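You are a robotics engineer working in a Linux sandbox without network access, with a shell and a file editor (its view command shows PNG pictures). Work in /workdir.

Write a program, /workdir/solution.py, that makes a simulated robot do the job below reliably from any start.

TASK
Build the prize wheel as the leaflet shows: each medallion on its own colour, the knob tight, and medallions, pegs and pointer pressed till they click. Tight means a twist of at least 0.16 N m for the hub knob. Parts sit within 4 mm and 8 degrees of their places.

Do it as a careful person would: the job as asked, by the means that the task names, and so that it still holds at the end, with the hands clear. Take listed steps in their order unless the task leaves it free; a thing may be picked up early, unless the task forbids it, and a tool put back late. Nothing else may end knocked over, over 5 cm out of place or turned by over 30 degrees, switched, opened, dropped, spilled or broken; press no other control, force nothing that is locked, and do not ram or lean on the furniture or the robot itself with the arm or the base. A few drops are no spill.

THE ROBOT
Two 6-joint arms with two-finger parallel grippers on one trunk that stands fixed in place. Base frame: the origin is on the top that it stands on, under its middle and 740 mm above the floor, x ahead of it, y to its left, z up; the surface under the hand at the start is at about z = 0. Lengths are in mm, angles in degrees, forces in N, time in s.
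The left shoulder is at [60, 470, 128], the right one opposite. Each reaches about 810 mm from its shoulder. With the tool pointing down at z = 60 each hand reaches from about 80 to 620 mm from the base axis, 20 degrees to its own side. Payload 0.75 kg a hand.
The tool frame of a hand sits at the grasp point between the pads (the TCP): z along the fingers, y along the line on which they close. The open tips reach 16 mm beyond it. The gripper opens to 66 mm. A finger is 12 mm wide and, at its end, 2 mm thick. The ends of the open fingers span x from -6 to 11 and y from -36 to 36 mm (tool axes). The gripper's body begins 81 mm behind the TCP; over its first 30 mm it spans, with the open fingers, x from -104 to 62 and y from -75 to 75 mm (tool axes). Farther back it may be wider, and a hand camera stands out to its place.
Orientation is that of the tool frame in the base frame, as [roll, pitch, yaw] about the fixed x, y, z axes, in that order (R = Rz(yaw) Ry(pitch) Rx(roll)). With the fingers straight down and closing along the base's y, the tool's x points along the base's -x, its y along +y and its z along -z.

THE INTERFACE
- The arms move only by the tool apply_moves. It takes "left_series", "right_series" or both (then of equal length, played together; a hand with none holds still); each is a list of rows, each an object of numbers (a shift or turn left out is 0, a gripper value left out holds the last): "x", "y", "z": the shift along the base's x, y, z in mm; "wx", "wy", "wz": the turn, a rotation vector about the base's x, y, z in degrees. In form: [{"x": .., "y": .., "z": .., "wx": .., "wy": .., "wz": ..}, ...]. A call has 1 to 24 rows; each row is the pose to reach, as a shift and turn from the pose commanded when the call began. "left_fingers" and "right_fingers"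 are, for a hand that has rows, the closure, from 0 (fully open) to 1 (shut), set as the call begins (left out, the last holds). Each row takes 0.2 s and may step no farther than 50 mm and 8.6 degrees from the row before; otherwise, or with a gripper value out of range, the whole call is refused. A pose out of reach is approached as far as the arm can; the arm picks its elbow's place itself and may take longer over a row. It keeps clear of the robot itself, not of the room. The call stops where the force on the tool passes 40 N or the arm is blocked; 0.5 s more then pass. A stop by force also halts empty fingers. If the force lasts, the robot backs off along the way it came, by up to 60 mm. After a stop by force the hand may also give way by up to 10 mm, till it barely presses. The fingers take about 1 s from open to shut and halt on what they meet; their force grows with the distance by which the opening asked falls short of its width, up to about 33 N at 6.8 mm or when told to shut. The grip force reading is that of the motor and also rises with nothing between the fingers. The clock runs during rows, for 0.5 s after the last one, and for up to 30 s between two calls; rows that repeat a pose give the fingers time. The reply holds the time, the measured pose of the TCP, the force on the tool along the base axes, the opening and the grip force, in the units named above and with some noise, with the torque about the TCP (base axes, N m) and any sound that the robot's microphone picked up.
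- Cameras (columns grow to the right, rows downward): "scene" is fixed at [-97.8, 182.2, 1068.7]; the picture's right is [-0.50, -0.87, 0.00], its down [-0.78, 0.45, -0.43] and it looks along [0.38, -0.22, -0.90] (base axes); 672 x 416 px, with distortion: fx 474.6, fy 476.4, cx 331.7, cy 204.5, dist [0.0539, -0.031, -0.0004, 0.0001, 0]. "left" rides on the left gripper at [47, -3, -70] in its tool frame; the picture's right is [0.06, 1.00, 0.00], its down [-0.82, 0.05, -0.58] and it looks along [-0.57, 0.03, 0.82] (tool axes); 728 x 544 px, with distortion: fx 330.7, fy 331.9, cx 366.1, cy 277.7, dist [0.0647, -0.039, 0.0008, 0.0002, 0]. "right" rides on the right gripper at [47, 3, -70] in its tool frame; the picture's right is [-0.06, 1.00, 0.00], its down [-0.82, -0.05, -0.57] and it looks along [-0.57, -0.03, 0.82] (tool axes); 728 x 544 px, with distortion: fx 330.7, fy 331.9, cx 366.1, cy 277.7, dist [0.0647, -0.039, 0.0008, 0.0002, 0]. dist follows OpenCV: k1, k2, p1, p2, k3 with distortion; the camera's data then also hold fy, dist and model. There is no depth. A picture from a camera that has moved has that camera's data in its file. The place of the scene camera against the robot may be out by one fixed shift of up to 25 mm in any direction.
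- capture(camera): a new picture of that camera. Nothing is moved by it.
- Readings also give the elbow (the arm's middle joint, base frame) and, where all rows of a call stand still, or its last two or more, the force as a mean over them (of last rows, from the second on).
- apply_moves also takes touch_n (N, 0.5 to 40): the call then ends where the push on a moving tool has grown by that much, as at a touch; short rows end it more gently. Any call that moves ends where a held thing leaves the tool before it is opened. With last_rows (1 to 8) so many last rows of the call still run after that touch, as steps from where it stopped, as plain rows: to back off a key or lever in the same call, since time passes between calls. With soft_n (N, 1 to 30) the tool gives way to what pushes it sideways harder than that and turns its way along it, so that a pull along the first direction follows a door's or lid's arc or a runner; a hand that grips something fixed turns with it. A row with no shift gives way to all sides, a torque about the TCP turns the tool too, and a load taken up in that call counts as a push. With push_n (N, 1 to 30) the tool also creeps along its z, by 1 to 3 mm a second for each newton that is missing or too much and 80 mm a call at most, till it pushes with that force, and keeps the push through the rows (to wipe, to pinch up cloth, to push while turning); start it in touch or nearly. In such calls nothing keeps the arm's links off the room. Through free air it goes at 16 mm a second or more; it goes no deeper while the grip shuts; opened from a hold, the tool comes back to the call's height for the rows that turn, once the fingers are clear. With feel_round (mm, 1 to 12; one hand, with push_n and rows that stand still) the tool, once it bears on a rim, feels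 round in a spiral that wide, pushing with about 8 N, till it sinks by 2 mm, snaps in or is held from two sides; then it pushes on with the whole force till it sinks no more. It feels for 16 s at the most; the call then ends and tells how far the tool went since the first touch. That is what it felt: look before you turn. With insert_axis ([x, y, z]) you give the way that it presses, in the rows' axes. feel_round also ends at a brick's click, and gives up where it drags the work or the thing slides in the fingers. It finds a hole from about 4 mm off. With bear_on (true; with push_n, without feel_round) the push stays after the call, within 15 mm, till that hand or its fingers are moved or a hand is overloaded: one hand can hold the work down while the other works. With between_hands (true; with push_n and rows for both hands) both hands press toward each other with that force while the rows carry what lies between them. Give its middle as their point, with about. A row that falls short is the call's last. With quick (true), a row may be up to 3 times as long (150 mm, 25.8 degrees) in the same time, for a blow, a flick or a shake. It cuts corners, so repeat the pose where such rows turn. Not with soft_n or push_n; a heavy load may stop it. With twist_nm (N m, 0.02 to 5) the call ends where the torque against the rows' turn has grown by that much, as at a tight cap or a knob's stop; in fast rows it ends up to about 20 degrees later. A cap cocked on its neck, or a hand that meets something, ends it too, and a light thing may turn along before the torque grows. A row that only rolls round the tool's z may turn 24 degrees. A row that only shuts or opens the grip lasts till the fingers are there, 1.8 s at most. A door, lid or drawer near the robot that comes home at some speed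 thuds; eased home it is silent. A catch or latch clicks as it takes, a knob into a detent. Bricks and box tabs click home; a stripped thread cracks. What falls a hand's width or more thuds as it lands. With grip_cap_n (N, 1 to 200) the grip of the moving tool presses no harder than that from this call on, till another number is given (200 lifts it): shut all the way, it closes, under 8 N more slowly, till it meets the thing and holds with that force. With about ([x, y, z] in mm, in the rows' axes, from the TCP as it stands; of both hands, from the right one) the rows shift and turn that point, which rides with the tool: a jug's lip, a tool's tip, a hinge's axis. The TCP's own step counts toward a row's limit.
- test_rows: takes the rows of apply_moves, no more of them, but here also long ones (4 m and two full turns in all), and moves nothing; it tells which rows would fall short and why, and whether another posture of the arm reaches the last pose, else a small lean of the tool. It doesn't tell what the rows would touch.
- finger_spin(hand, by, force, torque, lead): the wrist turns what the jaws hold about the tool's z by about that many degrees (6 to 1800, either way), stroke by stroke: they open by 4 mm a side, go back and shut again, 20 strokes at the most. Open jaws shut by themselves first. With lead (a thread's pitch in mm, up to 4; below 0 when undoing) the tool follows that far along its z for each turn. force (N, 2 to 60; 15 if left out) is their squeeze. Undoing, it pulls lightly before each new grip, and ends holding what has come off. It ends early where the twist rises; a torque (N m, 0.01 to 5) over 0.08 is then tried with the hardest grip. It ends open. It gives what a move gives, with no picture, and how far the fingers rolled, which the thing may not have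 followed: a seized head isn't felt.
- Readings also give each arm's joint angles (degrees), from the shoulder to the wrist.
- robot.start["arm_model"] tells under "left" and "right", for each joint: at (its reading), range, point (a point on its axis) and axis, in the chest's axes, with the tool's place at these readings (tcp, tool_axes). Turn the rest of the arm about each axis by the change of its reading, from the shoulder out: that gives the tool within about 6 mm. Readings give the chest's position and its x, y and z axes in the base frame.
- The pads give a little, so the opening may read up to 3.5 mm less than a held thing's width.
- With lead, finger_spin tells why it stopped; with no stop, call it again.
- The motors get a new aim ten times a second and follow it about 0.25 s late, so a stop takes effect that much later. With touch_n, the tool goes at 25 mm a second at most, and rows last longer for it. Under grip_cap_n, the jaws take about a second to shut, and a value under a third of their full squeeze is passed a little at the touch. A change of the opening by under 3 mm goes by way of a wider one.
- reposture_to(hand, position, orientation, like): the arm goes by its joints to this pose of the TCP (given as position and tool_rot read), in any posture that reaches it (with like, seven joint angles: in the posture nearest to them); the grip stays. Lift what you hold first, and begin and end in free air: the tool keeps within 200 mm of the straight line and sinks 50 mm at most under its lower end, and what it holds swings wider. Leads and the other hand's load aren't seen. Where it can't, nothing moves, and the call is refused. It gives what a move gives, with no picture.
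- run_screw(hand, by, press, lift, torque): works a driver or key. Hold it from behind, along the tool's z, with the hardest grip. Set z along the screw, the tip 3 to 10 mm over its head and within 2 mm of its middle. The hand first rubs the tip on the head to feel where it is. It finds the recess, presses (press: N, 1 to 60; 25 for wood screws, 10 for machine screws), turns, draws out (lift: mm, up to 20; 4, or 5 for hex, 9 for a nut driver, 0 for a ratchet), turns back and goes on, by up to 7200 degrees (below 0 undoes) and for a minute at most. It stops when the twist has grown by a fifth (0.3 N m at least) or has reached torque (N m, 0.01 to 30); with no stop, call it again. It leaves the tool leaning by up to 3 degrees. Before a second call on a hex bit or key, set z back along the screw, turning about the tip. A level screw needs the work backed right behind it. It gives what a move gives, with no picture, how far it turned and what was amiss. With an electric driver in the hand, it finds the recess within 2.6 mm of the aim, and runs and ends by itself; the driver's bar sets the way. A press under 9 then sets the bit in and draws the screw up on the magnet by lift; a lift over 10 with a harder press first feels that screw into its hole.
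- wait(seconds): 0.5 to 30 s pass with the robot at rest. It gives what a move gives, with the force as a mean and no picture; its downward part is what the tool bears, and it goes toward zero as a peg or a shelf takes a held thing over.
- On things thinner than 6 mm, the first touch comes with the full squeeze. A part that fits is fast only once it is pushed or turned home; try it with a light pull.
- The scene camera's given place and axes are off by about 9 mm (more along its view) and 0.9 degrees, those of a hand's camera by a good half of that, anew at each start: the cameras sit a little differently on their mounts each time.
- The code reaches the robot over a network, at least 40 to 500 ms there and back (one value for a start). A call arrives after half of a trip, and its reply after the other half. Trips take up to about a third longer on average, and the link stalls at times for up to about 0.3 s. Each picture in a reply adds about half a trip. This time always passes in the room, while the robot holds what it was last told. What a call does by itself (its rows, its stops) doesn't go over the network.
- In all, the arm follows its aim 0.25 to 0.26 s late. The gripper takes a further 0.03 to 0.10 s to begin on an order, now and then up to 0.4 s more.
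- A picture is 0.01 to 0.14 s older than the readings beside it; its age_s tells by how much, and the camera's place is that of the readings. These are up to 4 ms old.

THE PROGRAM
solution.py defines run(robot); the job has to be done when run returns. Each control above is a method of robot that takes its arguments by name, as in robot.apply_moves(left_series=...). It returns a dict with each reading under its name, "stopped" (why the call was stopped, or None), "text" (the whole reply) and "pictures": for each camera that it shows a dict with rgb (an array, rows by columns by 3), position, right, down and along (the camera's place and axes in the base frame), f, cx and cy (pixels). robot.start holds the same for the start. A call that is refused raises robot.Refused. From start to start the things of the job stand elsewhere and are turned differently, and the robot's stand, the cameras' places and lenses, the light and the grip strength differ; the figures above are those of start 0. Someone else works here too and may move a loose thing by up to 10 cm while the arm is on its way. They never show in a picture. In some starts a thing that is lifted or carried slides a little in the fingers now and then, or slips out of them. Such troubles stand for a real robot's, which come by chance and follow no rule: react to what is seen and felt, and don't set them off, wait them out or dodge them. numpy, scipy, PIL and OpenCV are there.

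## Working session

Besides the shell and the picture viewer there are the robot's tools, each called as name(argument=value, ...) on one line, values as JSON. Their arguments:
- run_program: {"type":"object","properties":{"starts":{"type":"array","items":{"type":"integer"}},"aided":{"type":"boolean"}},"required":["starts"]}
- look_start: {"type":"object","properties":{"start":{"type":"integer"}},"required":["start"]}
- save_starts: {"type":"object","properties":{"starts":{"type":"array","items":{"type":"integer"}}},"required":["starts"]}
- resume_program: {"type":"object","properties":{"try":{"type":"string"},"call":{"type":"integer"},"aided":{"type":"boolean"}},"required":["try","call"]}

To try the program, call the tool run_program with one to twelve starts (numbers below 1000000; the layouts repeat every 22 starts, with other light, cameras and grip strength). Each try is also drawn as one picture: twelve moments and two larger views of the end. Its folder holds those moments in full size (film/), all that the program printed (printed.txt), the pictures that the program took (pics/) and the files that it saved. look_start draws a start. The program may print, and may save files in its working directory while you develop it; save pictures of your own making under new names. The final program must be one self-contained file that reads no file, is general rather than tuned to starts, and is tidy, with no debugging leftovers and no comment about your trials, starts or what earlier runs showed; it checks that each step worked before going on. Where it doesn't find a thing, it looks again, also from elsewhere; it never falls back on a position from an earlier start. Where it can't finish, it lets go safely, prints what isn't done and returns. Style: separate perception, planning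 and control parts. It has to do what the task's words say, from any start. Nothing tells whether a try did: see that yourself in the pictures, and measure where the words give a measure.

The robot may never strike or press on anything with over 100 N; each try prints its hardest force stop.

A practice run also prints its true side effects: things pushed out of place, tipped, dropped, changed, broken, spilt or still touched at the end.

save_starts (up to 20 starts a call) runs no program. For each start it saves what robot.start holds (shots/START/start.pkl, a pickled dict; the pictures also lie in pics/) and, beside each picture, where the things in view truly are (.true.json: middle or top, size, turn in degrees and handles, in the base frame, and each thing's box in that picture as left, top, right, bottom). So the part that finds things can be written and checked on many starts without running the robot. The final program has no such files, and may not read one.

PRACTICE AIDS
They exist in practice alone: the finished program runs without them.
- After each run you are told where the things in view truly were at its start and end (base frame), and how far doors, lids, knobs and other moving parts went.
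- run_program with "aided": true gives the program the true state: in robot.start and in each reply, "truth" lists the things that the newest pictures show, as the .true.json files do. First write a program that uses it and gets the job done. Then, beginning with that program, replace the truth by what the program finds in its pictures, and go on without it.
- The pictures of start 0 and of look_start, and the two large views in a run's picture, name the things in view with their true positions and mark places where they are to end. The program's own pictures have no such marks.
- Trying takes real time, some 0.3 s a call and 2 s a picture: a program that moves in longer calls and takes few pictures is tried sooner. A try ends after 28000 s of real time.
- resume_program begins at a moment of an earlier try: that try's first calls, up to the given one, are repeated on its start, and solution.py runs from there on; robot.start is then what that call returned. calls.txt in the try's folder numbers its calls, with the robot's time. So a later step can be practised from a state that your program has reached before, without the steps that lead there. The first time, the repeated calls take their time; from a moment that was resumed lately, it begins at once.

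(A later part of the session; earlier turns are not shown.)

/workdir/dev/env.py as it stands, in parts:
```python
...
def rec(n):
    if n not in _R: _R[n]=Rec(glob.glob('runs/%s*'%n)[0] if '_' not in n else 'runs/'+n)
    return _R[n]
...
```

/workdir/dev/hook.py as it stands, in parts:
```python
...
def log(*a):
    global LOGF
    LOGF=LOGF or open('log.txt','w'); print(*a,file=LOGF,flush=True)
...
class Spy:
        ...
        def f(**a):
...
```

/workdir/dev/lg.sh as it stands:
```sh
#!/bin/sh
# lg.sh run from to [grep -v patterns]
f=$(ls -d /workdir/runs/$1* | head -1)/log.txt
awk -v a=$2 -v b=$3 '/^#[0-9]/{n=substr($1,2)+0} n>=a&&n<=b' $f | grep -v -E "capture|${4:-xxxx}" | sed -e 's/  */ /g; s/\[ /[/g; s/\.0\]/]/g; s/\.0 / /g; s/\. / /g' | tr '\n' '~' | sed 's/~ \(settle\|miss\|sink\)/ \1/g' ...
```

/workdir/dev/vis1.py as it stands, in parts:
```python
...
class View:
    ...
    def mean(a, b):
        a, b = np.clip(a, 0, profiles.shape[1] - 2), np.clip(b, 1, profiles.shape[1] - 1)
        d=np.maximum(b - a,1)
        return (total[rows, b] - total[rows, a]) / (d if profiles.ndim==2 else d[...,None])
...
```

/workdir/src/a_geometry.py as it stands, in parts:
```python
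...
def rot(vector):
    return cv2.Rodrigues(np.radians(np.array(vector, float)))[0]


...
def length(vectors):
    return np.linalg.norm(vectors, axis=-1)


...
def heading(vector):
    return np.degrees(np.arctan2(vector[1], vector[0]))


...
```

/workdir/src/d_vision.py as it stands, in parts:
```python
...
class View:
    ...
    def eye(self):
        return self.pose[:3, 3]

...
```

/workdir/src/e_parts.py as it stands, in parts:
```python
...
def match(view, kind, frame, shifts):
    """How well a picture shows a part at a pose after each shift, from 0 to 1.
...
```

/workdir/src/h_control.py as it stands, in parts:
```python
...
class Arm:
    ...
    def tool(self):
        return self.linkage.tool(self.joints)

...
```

```bash
cd /workdir && cat > dev/mv.py <<'E'
exec(open('dev/env.py').read())
# things that jump between looks
for d in sys.argv[1:]:
    R=rec(d); last={}
    for m in R.meta:
        for t in m['truth'] or []:
            n=t['name']; c=np.array(t['centre'])
            if 'peg' in n: continue
            if n in last and length(c-last[n][1])>5 and abs(c[2]-last[n][1][2])<2 and c[2]<48+100*(n=='leaflet'): print(d,n,last[n],'->',m['n'],c,t['yaw'])
            last[n]=(m['n'],c,t['yaw'])
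E
python3 dev/mv.py 032_start21 032_start0 032_start2 029_start21; dev/lg.sh 032_start21 0 128 'PART|settle|miss' | grep -v -E '^#' | head -0; grep -n -E "Plate|capture" runs/032_start21/log.txt | sed -e 's/  */ /g' | cut -d: -f2- | tr '\n' '~' | sed 's/~ sight Plate/ |/g; s/doubt/d/g; s/ capture//g' | tr '~' '\n' | head -48
```

```text
032_start21 wheel base (18, array([213.,  81.,  45.]), -89.0) -> 21 [239.  97.  45.] -90.0
029_start21 blue medallion (142, array([  59., -237.,   11.]), 6.0) -> 145 [  41. -170.   11.] 8.0
029_start21 wheel base (205, array([213.,  81.,  45.]), -89.0) -> 225 [184. -13.  45.] -85.0
029_start21 nylon bearing (205, array([213., 101.,  28.]), -149.0) -> 225 [182.   8.  28.] -145.0
029_start21 red medallion (199, array([ 221., -230.,   15.]), -99.0) -> 225 [ 221. -300.   15.] -94.0
029_start21 yellow medallion (199, array([ 200., -278.,   15.]), 141.0) -> 225 [ 204. -350.   15.] 146.0
029_start21 green medallion (199, array([ 175., -204.,   15.]), -112.0) -> 225 [ 173. -278.   15.] -107.0
029_start21 black medallion (205, array([ 182., -405.,   11.]), 94.0) -> 225 [ 184. -443.   11.] 83.0
#3 scene | d 57.3 m 160 sh 0.78 [2.2 -2.1 -3.1 0.2 0.2 0.3] | d 49.6 m 122 sh 0.59 [-9.2 1.3 9.1 -0.2 -0.1 1.5] | d 48.3 m 165 sh 0.81 [-9.1 -2.7 6.3 0.2 -0.1 1.0]
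#6 left | d 49.4 m 106 sh 0.56 [-20.8 -27.3 6.3 -6.4 -1.7 1.7]
#9 left | d 6.3 m 109 sh 0.72 [-0.1 -1.5 0.1 0.8 -0.8 -0.2] | d 5.1 m 56 sh 0.75 [-4.2 -1.0 -2.0 0.3 0.3 0.1]
#12 left | d 2.6 m 76 sh 0.77 [-2.0 0.4 -1.1 0.1 0.0 -0.2]
#15 left | d 2.4 m 112 sh 0.77 [-0.1 0.4 0.7 0.1 -0.0 0.0] | d 3.1 m 72 sh 0.65 [1.5 -0.8 -4.3 0.5 0.1 -0.1]
#18 left | d 2.1 m 83 sh 0.72 [0.1 -0.3 0.5 0.1 -0.0 -0.1] | d 2.8 m 67 sh 0.62 [-1.2 0.5 -1.3 0.2 0.1 0.1]
#21 left | d 2.8 m 34 sh 0.27 [2.8 -0.4 0.3 -0.2 -0.4 0.1] | d 5.6 m 157 sh 0.79 [5.6 -1.2 -7.4 0.7 -0.2 0.6]
#24 left | d 3.2 m 50 sh 0.46 [19.9 12.5 5.7 2.1 -0.9 0.2] | d 4.5 m 95 sh 0.83 [1.2 0.5 -1.8 0.2 0.0 0.1]
#27 left | d 2.7 m 77 sh 0.50 [23.3 9.0 -1.8 1.5 -1.4 -0.2] | d 2.7 m 69 sh 0.81 [0.3 -1.6 -0.9 -0.2 -0.1 0.0]
#31 right | d 42.5 m 111 sh 0.84 [-1.2 -14.0 -5.7 -2.1 -0.5 2.2]
#34 right | d 9.1 m 98 sh 0.56 [30.2 9.7 6.6 2.4 0.3 -0.5]
#37 right | d 3.6 m 44 sh 0.42 [1.5 1.4 5.5 0.3 -0.4 0.0] | d 3.6 m 151 sh 0.74 [-18.4 1.8 -5.3 -1.2 0.2 0.4]
#40 right | d 3.1 m 67 sh 0.55 [7.4 5.8 1.8 0.0 -0.1 -1.6] | d 3.3 m 85 sh 0.74 [-7.1 -1.0 -0.1 -0.0 0.7 0.2]
#43 right | d 2.8 m 100 sh 0.82 [-2.3 -1.6 1.1 -0.3 0.2 0.0] | d 3.3 m 110 sh 0.74 [7.7 3.7 -0.5 -0.0 -0.5 -0.4]
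#46 right | d 2.6 m 64 sh 0.47 [-0.7 4.9 1.0 0.5 0.0 0.1] | d 3.2 m 117 sh 0.73 [-1.6 -0.0 0.0 -0.1 0.1 0.0]
#49 right | d 2.3 m 74 sh 0.79 [-0.0 1.1 0.9 0.1 -0.1 -0.0]
#52 right | d 2.5 m 119 sh 0.82 [0.2 0.4 0.8 -0.1 -0.2 0.0] | d 3.2 m 75 sh 0.69 [1.5 0.5 1.7 0.1 -0.1 -0.1]
#55 right | d 2.4 m 103 sh 0.71 [-0.6 0.2 0.5 -0.0 -0.0 0.0]
#58 right | d 2.9 m 90 sh 0.79 [0.3 -1.4 0.2 -0.1 -0.0 -0.1]
#61 right | d 2.4 m 74 sh 0.66 [1.5 -3.8 0.3 -0.3 -0.1 -0.1]
#64 right
#67 right
#70 right | d 2.1 m 74 sh 0.81 [0.3 0.2 0.1 0.0 -0.1 0.1] | d 2.8 m 65 sh 0.67 [0.1 -0.6 -1.3 -0.1 0.0 0.0]
#73 right
#76 right | d 2.4 m 115 sh 0.79 [-0.9 -1.3 0.3 -0.1 0.1 -0.0]
#79 right | d 2.2 m 123 sh 0.79 [-0.2 0.4 -1.0 0.1 0.0 0.1] | d 2.9 m 47 sh 0.75 [-0.2 0.9 0.9 0.1 -0.0 0.1]
#82 right | d 2.1 m 77 sh 0.79 [1.2 -1.0 0.1 -0.1 -0.1 0.0] | d 2.5 m 79 sh 0.75 [1.0 1.0 0.3 0.1 -0.1 -0.1]
#85 right | d 2.4 m 70 sh 0.62 [1.0 -1.7 1.9 0.0 0.1 0.1]
#88 right | d 2.3 m 59 sh 0.71 [0.8 -0.3 1.3 0.1 0.1 0.1] | d 2.8 m 78 sh 0.65 [4.7 1.5 0.4 0.1 -0.2 -0.4]
#91 right | d 3.0 m 74 sh 0.80 [0.3 0.3 1.0 0.1 0.1 -0.0]
#94 right
#97 right | d 2.1 m 50 sh 0.77 [-1.4 0.0 0.1 -0.0 0.1 0.1] | d 2.7 m 111 sh 0.62 [0.6 1.5 -0.5 0.1 0.2 -0.1]
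#100 right
#104 right
#108 left | d 2.3 m 55 sh 0.75 [2.7 -0.7 -0.6 -0.1 -0.3 0.1] | d 2.4 m 108 sh 0.69 [5.7 3.8 -0.6 0.4 -0.4 0.3]
#111 left | d 2.4 m 113 sh 0.71 [3.2 -1.5 -2.9 -0.1 -0.3 0.1] | d 3.1 m 113 sh 0.78 [3.5 -0.0 -1.3 0.2 -0.1 0.3]
#114 left | d 2.3 m 79 sh 0.58 [0.5 -0.1 -1.6 0.3 -0.1 0.1] | d 3.1 m 60 sh 0.79 [0.3 1.2 -1.8 0.2 0.0 0.1]
#117 left
#120 left | d 2.5 m 70 sh 0.58 [0.1 3.0 0.1 0.2 -0.1 0.2]
#123 left
#126 left | d 2.2 m 50 sh 0.64 [0.2 0.2 -1.3 0.1 0.0 0.1]
#129 left | d 2.9 m 66 sh 0.70 [-0.6 -2.2 -1.3 -0.2 0.1 -0.1] | d 2.9 m 42 sh 0.52 [0.3 0.3 0.2 -0.0 -0.0 0.0]
#131 scene | d 3.5 m 145 sh 0.71 [1.4 2.2 0.3 0.0 0.1 -0.2] | d 75.3 m 148 sh 0.72 [2.4 4.2 -0.7 0.2 0.2 -0.2] | d 3.5 m 123 sh 0.60 [-0.3 0.7 0.0 -0.0 0.0 -0.2] | d 75.3 m 123 sh 0.60 [-0.2 0.9 -0.1 -0.0 0.0 -0.2] | d 3.5 m 164 sh 0.80 [0.4 -0.2 -0.1 -0.0 0.0 0.4] | d 75.3 m 164 sh 0.80 [0.6 -0.1 -0.2 -0.1 0.0 0.5]
#134 right
#139 right
#152 right
#162 right
#167 right
```

```bash
cd /workdir && grep CHECKPOINT runs/032_start2/log.txt | tr '\n' ';'; echo; dev/lg.sh 032_start2 150 300 'PART|sight' | sed -e 's/ t [0-9.]* / /; s/ q \[[^]]*\]//; s/ op [0-9.]* / /' | cut -c1-150
```

```text
CHECKPOINT 132 bearing real 304 cpu 29;CHECKPOINT 178 wheel real 457 cpu 33;CHECKPOINT 216 knob real 551 cpu 38;CHECKPOINT 329 red medallion real 1015 cpu 41;CHECKPOINT 418 red medallion real 1200 cpu 50;CHECKPOINT 453 red medallion real 1297 cpu 53;CHECKPOINT 487 red medallion real 1371 cpu 56;CHECKPOINT 528 red medallion real 1456 cpu 59;CHECKPOINT 567 white medallion real 1535 cpu 62;CHECKPOINT 598 peg real 1598 cpu 66;CHECKPOINT 647 peg real 1718 cpu 69;CHECKPOINT 697 peg real 1877 cpu 74;CHECKPOINT 723 peg real 1948 cpu 77;CHECKPOINT 756 peg real 2031 cpu 79;CHECKPOINT 791 peg real 2124 cpu 83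;CHECKPOINT 810 end real 2163 cpu 84;
#150 r 18 [266.8 9 153.1] f [-5 -11.3 -3] tq 0.06  miss [-2 0.6 -1.6]
#151 r 8 [267.3 8 154.9] f [-3.2 -6.3 -4.1] tq -0.03  settle [-1.5 -0.5 0.2]
 HOLD 0.74 [-0.1 -0.1 1.1 -0.4 -0.3] 0.75 [-0.1 -0 1.2 -0.2 -0.4] ERR [5.1 -5.7 -0.1] tilt 1/1
 guide axle 0.68 [0.2 0.2 -0.1]
 LINE way [-3.3 -8 -54.4] target [271.1 -7.3 21.5] sh 0.68
#153 r 6 [264.6 -0.9 103.1] f [4 7.5 0.7] tq 0.11  miss [1.2 0.2 -0.9]
#154 r 8 [265.5 -0.3 102.7] f [0.9 1.5 -0.5] tq 0.05  settle [2.2 0.9 1.7]
#155 r 8 [264.4 -1.2 101] f [1.6 1.2 -0.7] tq 0.08  settle [1 -0.1 -0]
#156 r 8 [262.4 -0.6 101.6] f [-2.6 -2.9 -0.9] tq 0  settle [-1 0.6 0.6]
#157 r 8 [262.8 -0.9 102.3] f [1.1 -0.4 -0.6] tq 0.02  settle [-0.5 0.3 1.3]
 HOLD 0.76 [-0.1 -0.1 1.1 -0.1 -0.5] 0.76 [-0.2 -0.1 1.2 0.1 -0.7] ERR [5.3 -5.5 0.1] tilt 2/2
 LINE way [1.5 -0.2 -1.6] target [271.1 -7.2 21.5] sh 0.76
#159 r 8 [263.2 -1.2 100.5] f [2 5.6 0.8] tq -0.02  settle [-0.5 -0.2 -0.6]
 HOLD 0.76 [-0.1 -0.1 1.1 -0.1 -0.5] 0.76 [-0.2 -0.1 1.2 0.1 -0.7] ERR [4.3 -4.8 0.4] tilt 2/2
 LINE way [1.4 0.4 0.4] target [271.1 -7 21.6] sh 0.76
#161 r 8 [262.3 -3.4 100] f [-2.4 -5.6 -3.2] tq -0.04  settle [-1.2 -2.9 -1.3]
#162 r 8 [264.9 1.7 102.7] f [-0.8 -2.9 -0.8] tq -0.01  settle [1.5 2.5 1.4]
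#163 r 8 [263.8 0.7 100.6] f [1 2.2 -0.2] tq 0.02  settle [0.3 1.4 -0.7]
#164 r 8 [262.9 -1.2 102.2] f [-0.1 -1.5 -0.5] tq -0.04  settle [-0.5 -0.5 0.9]
 HOLD 0.76 [-0.1 -0.1 1.1 -0.1 -0.5] 0.76 [-0.2 -0.1 1.2 0.1 -0.7] ERR [4.5 -5.4 0] tilt 2/2
 LINE way [1.2 -0.3 -1.4] target [271 -7.1 21.6] sh 0.76 sink left 26.4 push -2.9
#166 r 4 [262.8 0.2 91.2] f [-1.6 -3.1 2] tq 0.01  sink left 15.1 push -0.8
#167 r 4 [263.4 -0.2 85.6] f [-1.5 -4.1 2.3] tq -0.01  sink left 9.6 push 0.1
#168 r 4 [263.7 -1.2 80.5] f [-0.6 -0.9 4.5] tq -0.03  sink left 4.5 push 0.6
#169 r 4 [263.6 -1.2 75.6] f [1 -0.3 4.2] tq 0.01  sink left -0.4 push 0.1
#170 r 6 [263.8 -1.9 44] f [2.5 1.4 3.2] tq -0.1  miss [0.2 0.4 -2] sink left 3.5 push -1.3
#171 r 4 [264.3 -2 41.9] f [-2.5 -5 4.9] tq 0.05  sink left 1.4 push 0.8
#172 r 4 [264.3 -2 41.9] f [-1.3 -2.6 6.9] tq 0.04  sink left 1.4 push 1.7
#173 r 4 [264.3 -2 41.8] f [-0.7 -3.2 8.8] tq 0.02  sink left 1.3 push 2.6
#174 r 4 [264.5 -1.6 41.8] f [0.1 -2.5 10.9] tq 0.07  sink left 1.3 push 3.3
#175 r 2 [264.5 -1.5 41.9] f [-1 -1.4 -0.3] tq -0.01 
#176 r 4 {'fingers': 0.0} [264.5 -1.3 41.9] f [-0.2 -1.9 -0.4] tq 0.01 
#177 r 4 [264.8 0.5 86.7] f [0.5 1.7 -4] tq -0.11  miss [1 1.5 -0.2]
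 CONFIRM 0.69 [-0.2 0.2 0.7 0.5 -0.6 -0.4] ERR [4.8 -6 0.3] tilt 0/0
CHECKPOINT 178 wheel real 457 cpu 33
LEG #178 wheel [270.4 293.7 20] up 1 cost 0 ('left', 0, 0) 56 seat [271.1 -7.3 34] turn 0
#179 r 21 [255.9 -507.7 258.1] f [5.8 0.6 3.4] tq -0.1  miss [0.6 2.6 -2.1]
#180 l 21 [284.6 -7 149.9] f [-7.4 16.2 -4.4] tq -0.1  miss [0.4 -0.5 1.4]
#181 l 8 [284.1 -5.8 148.8] f [4.3 -12.7 3.1] tq 0.01  settle [-0.1 0.7 0.3]
 guide bearing 0.05 [0.2 0.2 -0]
 guide axle 0.08 [0.1 -0.4 0.1]
 guide bearing 0.75 [0.5 0.6 -0.7]
 guide axle 0.53 [0.2 -0.3 0.1]
#183 l 10 {'fingers': 0.15} [269.6 305.5 77.9] f [3.9 -6.4 0.1] tq 0.06  miss [0.6 -2.2 1.6]
#184 l 8 [268.9 306.2 76.8] f [2.9 -2.8 -0.2] tq 0.03  settle [-0 -1.5 0.5]
#186 l 5 [267.2 308.1 33.2] f [0.5 -1.1 3.8] tq 0.01  miss [-1.2 1 -0.6]
#187 l 8 [267.9 307.9 30.6] f [-2.4 -0.6 -1.6] tq 0.03  settle [-0.3 0.9 -1.2]
#188 l 8 [268.8 307.9 32.5] f [-1.2 0.7 -0.8] tq 0  settle [0.6 0.8 0.8]
#189 l 8 [268 308.1 31.5] f [-3.2 3.5 -1] tq -0.06  settle [-0.2 1 -0.3]
 CLOSER 0.45 [0 0.4 0.1 0 -0.1 0] ERR [9.7 -6 0.6] tilt 0/0
#191 l 1 {'fingers': 1.0} [268.9 307.4 31.7] f [-0.8 1.2 0.5] tq 0.01 
#192 l 2 [268.9 307.4 31.7] f [-0.4 1 -0.5] tq -0.02 
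#193 l 4 [269.8 308.6 73.6] f [-0.4 -0.1 -8.4] tq 0.06  miss [0 0.7 -3.3]
#194 l 10 [282.1 -4.4 147.1] f [-6.9 16.7 -6.5] tq -0.08  miss [-2.1 2.1 -1.5]
#195 l 8 [284.2 -5.9 148.5] f [-1.7 2.9 -3.5] tq 0.02  settle [-0 0.6 -0.1]
 HOLD 0.50 [0.1 0.3 -0.3 -0.1 -0.4] 0.52 [0.1 0.3 -0.3 -0.1 -0.4] ERR [5.9 -6.7 -2.4] tilt 0/1
 LINE way [-4.5 10 -38.3] target [271.8 -7.1 33.3] sh 0.53
#197 l 4 [277.7 4.3 107.9] f [7.2 -17.8 -2] tq 0.07  miss [-1.1 -0.3 -4.6]
#198 l 8 [277.9 5.7 108.2] f [-2 3.3 -5.1] tq 0.01  settle [-1 1.3 -1.2]
#199 l 8 [279.7 2.2 110.5] f [2.9 -8.5 -0.5] tq 0.05  settle [1 -2.4 1.2]
#200 l 8 [277 7.5 104.8] f [-2.3 4.2 -5.5] tq -0.01  settle [-1.9 3.1 -4.5]
#201 l 8 [278.7 4.9 110.6] f [-2.6 7.2 -5.4] tq 0.03  settle [-0.1 0.4 1.3]
 HOLD 0.46 [0.1 0.3 -0.3 -0.1 -0.4] 0.47 [0.2 0.2 -0.3 -0.1 -0.4] ERR [5.6 -6 -2.5] tilt 1/2
 LINE way [0.8 -0.3 -1.2] target [271.8 -7.1 33.3] sh 0.00
#203 l 8 [279.1 4.2 110.9] f [-1 1.9 -3] tq 0.03  settle [0.4 -0.4 1.6]
#204 l 8 [279.5 3.9 109.9] f [0 0.4 -2.9] tq -0.08  settle [0.9 -0.8 0.6]
#205 l 8 [279.4 4.9 109.7] f [2.1 -2.2 -0.7] tq 0.01  settle [0.7 0.4 0.3]
 HOLD 0.47 [0.1 0.3 -0.3 -0.1 -0.4] 0.48 [0.1 0.3 -0.3 -0.1 -0.4] ERR [6 -5.3 -2.3] tilt 1/2
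 LINE way [0.4 -0 -0.3] target [271.8 -7.1 33.3] sh 0.00 sink left 25.4 push -4.6
#207 l 4 [279.1 4.2 99.1] f [0.4 2 -0.4] tq -0.01  sink left 14.6 push 0.6
#208 l 4 [278.3 5.9 92.8] f [-4.3 9.6 -1.1] tq 0.04  sink left 8.1 push 0.6
#209 l 4 [279.1 5.6 86.4] f [-1.2 3.6 -0.5] tq 0  sink left 1.6 push 0.0
#210 l 4 [279.2 5.9 84.5] f [-3.6 8.6 -0.7] tq -0.07  sink left -0.4 push -0.5
#211 l 4 [279.1 5.5 66] f [1 -1.3 1.8] tq -0.09  miss [0.8 0.2 -0.8] sink left 4.7 push -1.9
#212 l 4 [278.7 5.8 61.6] f [-2.7 6.4 2.8] tq 0.03  sink left 0.4 push 2.3
#213 l 2 [278.6 5.8 61.5] f [0.1 0 -2.8] tq -0.02 
#214 l 4 {'fingers': 0.15} [278.7 5.7 61.7] f [-0.3 -0.1 -2.2] tq -0.02 
#215 l 4 [279.3 5.3 108.5] f [0.2 0.1 -5.7] tq -0.05  miss [0.6 -0.5 1.9]
 CONFIRM 0.50 [-0.6 0.1 -1.4 0 0.2 -0] ERR [5.3 -6.1 -2.1] tilt 0/0
CHECKPOINT 216 knob real 551 cpu 38
LEG #216 knob [414.5 -192.4 9] up 1 cost 0.2 ('right', 0, 0) 54 seat [271.2 -7 67] turn 0
#217 l 21 [237.6 526.4 259.9] f [5 -0.3 4] tq 0.09  miss [0.3 -1.9 0.8]
#218 r 13 {'fingers': 0.18} [406.8 -182.9 65.3] f [-7.1 -5.5 0.1] tq 0.05  miss [-2.7 1.1 1.1]
#219 r 8 [406.7 -184 64.4] f [-4 -1.5 -0.7] tq -0.09  settle [-2.9 -0 0.2]
 EXAM 0.60 0.59 [0.5 1.3 0.6 0.5 1.1 0.9] ERR [3.2 -8.2 0.6] tilt 1/0
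#221 r 5 [412.5 -182.2 24.4] f [-1 0.1 3.1] tq -0.03  miss [1.6 0.9 -1]
#222 r 8 [412 -182.5 22.6] f [-0.8 -0.5 -0.8] tq 0.04  settle [1 0.6 -0.9]
#223 r 8 [411.7 -183.4 23.3] f [-1.4 -1.7 -0.4] tq -0.04  settle [0.7 -0.2 -0.2]
 CLOSER 0.57 [-0.1 -0.1 0.7 0.2 0.5 0.6] ERR [3.2 -8.4 1.3] tilt 1/0
#225 r 8 [411 -182.7 25.7] f [-3.3 -1.9 -0.2] tq 0  settle [-0 0.5 1.5]
 CLOSER 0.59 [-0.1 0.3 -0 0.3 0.4 0.5] ERR [3.2 -8.1 1.2] tilt 2/0 sink left 4.9 push -4.7
#227 r 4 [410.6 -183.4 18.1] f [-6.2 -3.6 2.1] tq -0.06  sink left -2.5 push -1.6
#228 r 1 {'fingers': 1.0} [410.9 -183.2 18.1] f [-1 -0.2 3.1] tq -0.02 
#229 r 2 [410.9 -183.2 18.1] f [-0.4 -0.6 3.1] tq -0.02 
#230 r 4 [410.8 -182.8 60.1] f [1.5 1.5 -7.1] tq 0.04  miss [0.3 -0.1 -3]
#231 r 24 [319.5 -58.8 116.8] f [-7.5 -10.5 -3] tq -0.11 
#232 r 12 [251.6 -8.9 134.9] f [-5.1 -11.8 -2.5] tq -0.08  miss [1.8 -0.5 -2]
#233 r 8 [250.4 -8.4 137.4] f [-2.3 -4.3 -1.4] tq 0  settle [0.7 0 0.5]
 HOLD 0.74 [1.1 -0.1 -0.7 0.2 1] 0.76 [1.7 -0.1 -1.2 0.2 2] ERR [5.3 -7.8 2.4] tilt 1/1
 LINE way [11.5 7.4 -39.6] target [271.8 -8.8 67.8] sh 0.56
#235 r 4 [261.9 -1.4 100] f [-4.9 -8.2 -0.5] tq -0.06  miss [-0.6 1.8 -1.1]
#236 r 8 [262.7 -2.8 96.4] f [3.2 6.2 0.2] tq -0.01  settle [0.1 0.4 -1.7]
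#237 r 8 [262.4 -3.2 97.2] f [-0.7 -1.4 -2.3] tq 0.01  settle [-0.1 0 -0.8]
 HOLD 0.72 [0.8 -0.1 -0.6 0 0.6] 0.73 [1.5 -0 -1.2 -0 1.8] ERR [5.4 -7.8 2.6] tilt 0/2
 LINE way [0.6 2.5 0.8] target [271.7 -8.8 67.5] sh 0.57
#239 r 8 [262.7 -3.9 95.5] f [2.2 4.1 -1.4] tq 0.07  settle [0.1 -0.8 -2.2]
#240 r 8 [261.4 -3.6 99.4] f [-2.5 -3.7 -2.7] tq -0.03  settle [-1.2 -0.4 1.6]
#241 r 8 [262.9 -2.4 99.2] f [1 2.5 -0.6] tq -0.02  settle [0.4 0.8 1.5]
#242 r 8 [261.8 -4.2 97.9] f [-0.3 -2.9 -2.1] tq -0.02  settle [-0.8 -1.1 0.2]
#243 r 8 [262.2 -4 98.4] f [-4.1 -9.2 -3.6] tq -0.06  settle [-0.4 -0.8 0.7]
 HOLD 0.72 [0.9 -0 -0.6 0 0.6] 0.74 [1.4 -0 -1.2 0 1.5] ERR [5.7 -7.3 2.5] tilt 1/2
 LINE way [0.2 3 -1] target [271.7 -8.8 67.5] sh 0.59
#245 r 8 [263.9 -1.7 99] f [-0.1 -0.7 -0.6] tq 0  settle [1.4 1.5 1.2]
#246 r 8 [263.3 -3.1 96] f [3.4 6.8 -1.1] tq 0.02  settle [0.7 -0.1 -1.8]
#247 r 8 [262.2 -5.2 96.4] f [-2.6 -7.3 -3.4] tq 0.03  settle [-0.4 -2.3 -1.4]
#248 r 8 [262.7 -3.7 97.4] f [0 -2.5 -2.7] tq 0.09  settle [0.2 -0.7 -0.3]
 HOLD 0.70 [0.8 -0.1 -0.6 0 0.5] 0.73 [1.6 -0.1 -1.3 0.2 1.8] ERR [6 -8 2.2] tilt 0/2
 LINE way [-0 2.7 0.3] target [271.7 -8.8 67.5] sh 0.58 sink left 11.7 push -1.3
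#250 r 4 [262.1 -2.6 92.7] f [-3.7 -5.2 3.2] tq 0.03  sink left 6.9 push 0.1
#251 r 4 [262.1 -2.6 92.6] f [-0.2 -1 8.7] tq 0.04  sink left 6.8 push 3.5
#252 r 18 {'wist_nm': 0.2} [263 -0.6 92.1] f [0.3 1.9 6.2] tq 0.17 
#253 r 18 {'wist_nm': 0.2} [264.7 -1.9 91.5] f [3.3 3.6 8.1] tq 0.09 
#254 r 14 {'wist_nm': 0.2} [263.6 -2.8 91.1] f [1.9 0.9 8.9] tq 0.14  sink left 9 push -9.3
#255 r 4 [263.6 -2.9 91.3] f [6.3 12.9 -4.4] tq 0.06  sink left 8.8 push 2.6
#256 r 4 [263.6 -2.9 91.3] f [1.4 3.1 -9.4] tq 0.01  sink left 8.8 push 3.6
#257 r 1 [263.6 -2.9 91.2] f [1.7 4.9 1.3] tq -0.04 
#258 r 4 {'fingers': 0.27} [263.4 -2 91.3] f [-0.2 -1.9 -1.6] tq -0.02 
#259 r 24 [262.5 -4.1 90.3] f [1.2 3.1 -1.8] tq -0.06 
#260 r 20 [262.4 -3.6 90.2] f [6.3 11.8 -1] tq -0.12  miss [-0 0.1 0.5]
#261 r 8 [262.1 -3 92.9] f [-0.5 -1.8 0.4] tq 0.04  settle [-0.3 0.7 3.2]
#262 r 8 [262.3 -2.5 91.1] f [0.8 2.3 0.5] tq -0.04  settle [-0.1 1.2 1.4]
#263 r 8 [262.5 -3.8 88.2] f [-3.2 -4.4 -1.2] tq -0.03  settle [0 -0.2 -1.6]
#264 r 1 {'fingers': 1.0} [261.6 -3.3 88.7] f [-3.4 -7.4 0] tq -0.06 
#265 r 2 [261.6 -3.3 88.7] f [-3.6 -6.2 0.5] tq -0.01 
#266 r 18 {'wist_nm': 0.2} [262.7 0.4 88.2] f [3.8 8.3 0.8] tq 0.16 
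#267 r 18 {'wist_nm': 0.2} [265.6 -2.1 87.9] f [0.6 -0.4 0.1] tq 0.11 
#268 r 15 {'wist_nm': 0.2} [263.5 -4.1 87.7] f [-0.2 -2 0.7] tq 0.11 
#269 r 1 [263.6 -4.1 87.7] f [0.4 0.2 0.7] tq 0.03 
#270 r 4 {'fingers': 0.27} [264 -3.2 87.6] f [2.3 4.1 1.5] tq -0.03 
#271 r 24 [262.8 -1.7 87.2] f [-1.9 -4.1 0.8] tq -0.13 
#272 r 20 [262.8 -2.3 87.9] f [-2.1 -4.6 1.3] tq -0.05  miss [0.4 1.3 -0.7]
#273 r 8 [262.3 -3.6 88.9] f [1.2 2.1 0] tq 0.01  settle [-0.1 0 0.3]
#274 r 1 {'fingers': 1.0} [262 -3.2 88.9] f [0.9 1.9 -0.5] tq 0 
#275 r 2 [262 -3.2 88.9] f [0.6 3 1.2] tq -0.01 
#276 r 18 {'wist_nm': 0.2} [262.7 -0.2 88.6] f [2 5.2 0.1] tq 0.15 
#277 r 18 {'wist_nm': 0.2} [265.1 -1.9 88.2] f [5.2 9.5 0.9] tq 0.16 
#278 r 15 {'wist_nm': 0.2} [263.4 -3.5 88] f [-0.4 -1 -1.2] tq 0.08 
#279 r 1 [263.4 -3.5 88] f [2.2 5.2 3] tq 0.03 
#280 r 4 {'fingers': 0.27} [263.8 -2.6 88] f [2.5 3.7 0.9] tq -0.01 
#281 r 24 [263.2 -1.6 86.7] f [-2.5 -4.5 0.8] tq -0.05 
#282 r 20 [262.8 -1.5 86.1] f [0.4 1.5 1.5] tq -0.09  miss [0.3 2.1 -1.5]
#283 r 8 [263.5 -2.8 86.4] f [2.8 8.7 0.9] tq -0.04  settle [1 0.9 -1.1]
#284 r 8 [262.1 -5 89.6] f [-1.7 -6.1 -1] tq 0.02  settle [-0.3 -1.4 2.1]
#285 r 8 [262 -5.1 85.1] f [-2.4 -6.1 -1.1] tq 0.01  settle [-0.5 -1.5 -2.4]
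#286 r 8 [263.1 -4.3 86] f [-0.1 0.2 -1.6] tq -0.02  settle [0.7 -0.7 -1.5]
#287 r 1 {'fingers': 1.0} [261.8 -3 86.2] f [2.5 6 -0.3] tq 0.03 
#288 r 2 [261.8 -3 86.2] f [2.8 6.1 0.1] tq 0.04 
#289 r 18 {'wist_nm': 0.2} [262 -0.5 86.1] f [0.6 2 0] tq 0.13 
#290 r 18 {'wist_nm': 0.2} [265.2 -2.9 85.7] f [-0.3 -2.4 0.6] tq 0.15 
#291 r 15 {'wist_nm': 0.2} [262.7 -5 85.6] f [-1 -3.6 -0.5] tq 0.12 
#292 r 1 [262.7 -5 85.6] f [-1.8 -4.6 -0.2] tq -0.01 
#293 r 4 {'fingers': 0.27} [262.7 -4.9 85.7] f [-2.2 -3.9 -1.9] tq 0.01 
#294 r 24 [263.8 -1.7 87.2] f [2.1 1.5 0.7] tq -0.11 
#295 r 20 [262.9 -1.7 88.7] f [-4.2 -10.2 -2] tq -0.09  miss [0.4 1.9 2.2]
#296 r 8 [263.3 -2.1 87.1] f [2.3 5.8 1.1] tq 0.03  settle [0.8 1.6 0.7]
#297 r 8 [261.6 -6.2 86.5] f [-4.1 -7.8 -2.5] tq 0.04  settle [-0.8 -2.6 0.1]
#298 r 8 [262.9 -2.7 87.1] f [3.2 8.3 1.9] tq -0.03  settle [0.4 1 0.6]
#299 r 8 [263.1 -2.7 86] f [3.1 7.8 2.2] tq -0.03  settle [0.6 1 -0.4]
#300 r 1 {'fingers': 1.0} [262.4 -3.5 86.2] f [-2.7 -5.3 0.1] tq -0.06 
```

```bash
cd /workdir && cat > /tmp/a.py <<'E'
exec(open('dev/env.py').read())
import re
for d in sys.argv[1:]:
    R=rec(d); P={}
    for l in open(R.d+'/log.txt'):
        m=re.match(r'#(\d+) [lr] (\d+) .*t ([\d.]+) \[(.*?)\] f \[(.*?)\]',l)
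        if m: P[int(m[1])]=(np.array(m[4].split(),float),np.array(m[5].split(),float),int(m[2]))
    rows=[]
    for m in R.meta:
        if m['side'] and m['n']-1 in P:
            K=R.rigs[m['side']].linkage; T=K.tool(m['joints']); p,f,n=P[m['n']-1]; A=rot([0,0,heading(p-K.shoulder)])
            rows.append(np.r_[m['n'],n,length((p-K.shoulder)[:2]),(T[:3,3]-p)@A,f@A])
    rows=np.array(rows)
    for lo,hi in ((0,350),(350,480),(480,520),(520,700)):
        s=rows[(rows[:,2]>lo)&(rows[:,2]<=hi)&(rows[:,1]==8)]; print(d,lo,hi,len(s),'mean',s[:,3:].mean(0),'sd',s[:,3:].std(0))
    print(rows[(rows[:,0]>230)&(rows[:,0]<252)])
E
python3 /tmp/a.py 032_start2 032_start0 029_start0 2>&1 | grep -v -i -E "warn|ret|arr"
```

```text
032_start2 0 350 52 mean [-0.28  0.27  0.13 -0.34 -0.06 -0.56] sd [0.77 0.74 0.3  2.23 1.04 1.26]
032_start2 350 480 38 mean [-0.5   0.12  0.26 -2.14 -0.08 -0.98] sd [0.46 0.72 0.21 3.14 0.56 1.46]
032_start2 480 520 18 mean [-1.03  0.2   0.24 -1.48 -0.03 -1.26] sd [0.78 0.87 0.33 4.07 0.67 1.66]
032_start2 520 700 32 mean [-0.74  0.68  0.33 -1.59  0.03 -0.7 ] sd [0.66 0.53 0.21 6.57 0.56 1.62]
[[234.     8.   499.46  -2.33  -0.98   0.11  -4.85   0.49  -1.4 ]
 [238.     8.   508.92  -2.29  -0.75  -0.22  -1.56   0.09  -2.3 ]
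 [244.     8.   508.11  -1.9   -1.     0.36 -10.07   0.1   -3.6 ]
 [249.     8.   508.58  -1.97  -0.85   0.13  -2.29  -1.    -2.7 ]]
032_start0 0 350 21 mean [ 0.34 -0.43  0.01 -0.14  0.03 -0.23] sd [0.24 0.45 0.2  1.62 0.54 1.21]
032_start0 350 480 23 mean [ 0.6  -0.36 -0.08 -0.32  0.09 -0.44] sd [0.48 0.39 0.24 3.85 0.86 2.13]
032_start0 480 520 19 mean [ 0.47 -0.12 -0.11 -2.32 -0.01 -1.38] sd [0.37 0.36 0.29 7.83 0.78 2.85]
032_start0 520 700 9 mean [ 0.89 -0.89  0.06 -3.27 -0.11 -0.9 ] sd [0.39 0.4  0.18 1.7  0.66 1.21]
[[233.     8.   325.12   0.46  -0.86   0.14  -0.04  -0.22   0.2 ]
 [235.     8.   324.37   0.67  -1.41   0.09  -1.71  -0.2    1.4 ]
 [239.     8.   324.42   0.5   -0.91   0.19   0.35   0.21  -1.3 ]
 [246.     8.   432.55   0.35  -1.05   0.19  -2.04  -0.59  -2.9 ]]
029_start0 0 350 17 mean [ 0.3  -0.09 -0.08  0.6   0.15 -1.2 ] sd [0.33 0.4  0.26 1.27 0.75 1.2 ]
029_start0 350 480 18 mean [ 0.36 -0.13 -0.07  1.11  0.02 -1.63] sd [0.48 0.25 0.25 3.61 0.64 1.7 ]
029_start0 480 520 8 mean [ 0.36 -0.2  -0.03  2.18 -0.01 -0.76] sd [0.77 0.33 0.25 4.12 0.48 1.82]
029_start0 520 700 9 mean [ 0.45 -0.53 -0.06  0.46  0.3  -1.1 ] sd [0.39 0.34 0.26 7.54 0.23 1.62]
[]
```

```bash
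cd /workdir && cat > /tmp/a.py <<'E'
exec(open('dev/env.py').read())
import re
for d in sys.argv[1:]:
    R=rec(d); P={}
    for l in open(R.d+'/log.txt'):
        m=re.match(r'#(\d+) [lr] (\d+) .*t ([\d.]+) \[(.*?)\] f \[(.*?)\]',l)
        if m: P[int(m[1])]=(np.array(m[4].split(),float),np.array(m[5].split(),float),int(m[2]))
    for side in ('left','right'):
        A=[];B=[];N=[]
        for m in R.meta:
            if m['side']==side and m['n']-1 in P:
                K=R.rigs[side].linkage; T=K.tool(m['joints']); p,f,n=P[m['n']-1]
                A.append(np.c_[T[:3,:3],np.eye(3)]); B.append(np.array(m['pic']['position'])-p); N.append(n)
        x=np.linalg.lstsq(np.vstack(A),np.hstack(B),rcond=None)[0]; res=np.array(B)-np.array(A)@x; N=np.array(N)
        print(d,side,x,'res',res[N==8].std(0),np.abs(res).max(0))
    st=R.D['start']; print(st['chest position'],[np.array(st['arm_model'][s]['tcp'])+st['chest position']-st[s+'_position'] for s in ('left','right')])
print(R.meta[3]['pic'].keys()); print(st['left_position'],st['left_tool_rot'],st['left_joint angles'],R.meta[3]['pic']['position'])
E
python3 /tmp/a.py 032_start2 032_start0 032_start21; ls runs/032_start2 | head -30; sed -n 238,240p runs/032_start2/calls.txt | cut -c1-300
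```

```text
032_start2 left [ 47.33  -2.82 -69.93  -0.5    0.49   0.71] res [0.21 0.22 0.15] [0.54 0.62 0.35]
032_start2 right [ 47.25   2.76 -70.    -0.24  -1.1    0.04] res [0.2  0.25 0.18] [0.69 0.78 0.84]
[-0.1, -0.1, 128.1] [array([-0.1,  0. ,  0.1]), array([-0. , -0.2,  0. ])]
032_start0 left [ 47.2   -2.94 -70.43   0.07  -0.43   0.03] res [0.17 0.22 0.23] [0.43 0.64 0.63]
032_start0 right [ 47.19   2.73 -70.05   0.56   0.62   0.02] res [0.27 0.22 0.16] [0.95 0.68 0.41]
[-0.1, -0.1, 127.9] [array([-0.4,  0.2,  0. ]), array([ 0. , -0.1,  0. ])]
032_start21 left [ 47.5   -2.79 -70.12   0.05   0.38   0.37] res [0.27 0.23 0.17] [0.75 0.72 0.31]
032_start21 right [ 47.39   2.73 -69.74  -0.79  -0.26   0.23] res [0.26 0.18 0.14] [0.62 0.38 0.3 ]
[-0.1, -0.1, 128.0] [array([-0. ,  0.1, -0.1]), array([0.1, 0.1, 0. ])]
dict_keys(['position', 'right', 'down', 'along', 'f', 'cx', 'cy', 'fy', 'dist', 'model', 'age_s'])
[287.6, -7.9, 214.2] [178.8, -0.6, 179.5] [64.5, 48.7, 0.0, 15.2, 0.1, 117.5, 64.0] [219.6 338.3 206.1]
calls.txt
ck132.pkl
ck178.pkl
ck216.pkl
ck329.pkl
ck418.pkl
ck453.pkl
ck487.pkl
ck528.pkl
ck567.pkl
ck598.pkl
ck647.pkl
ck697.pkl
ck723.pkl
ck756.pkl
ck791.pkl
ck810.pkl
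film
film.png
log.pkl
log.txt
pics
printed.txt
solution.py
238 516.9 s capture
239 520.0 s apply_moves
240 522.5 s apply_moves
```

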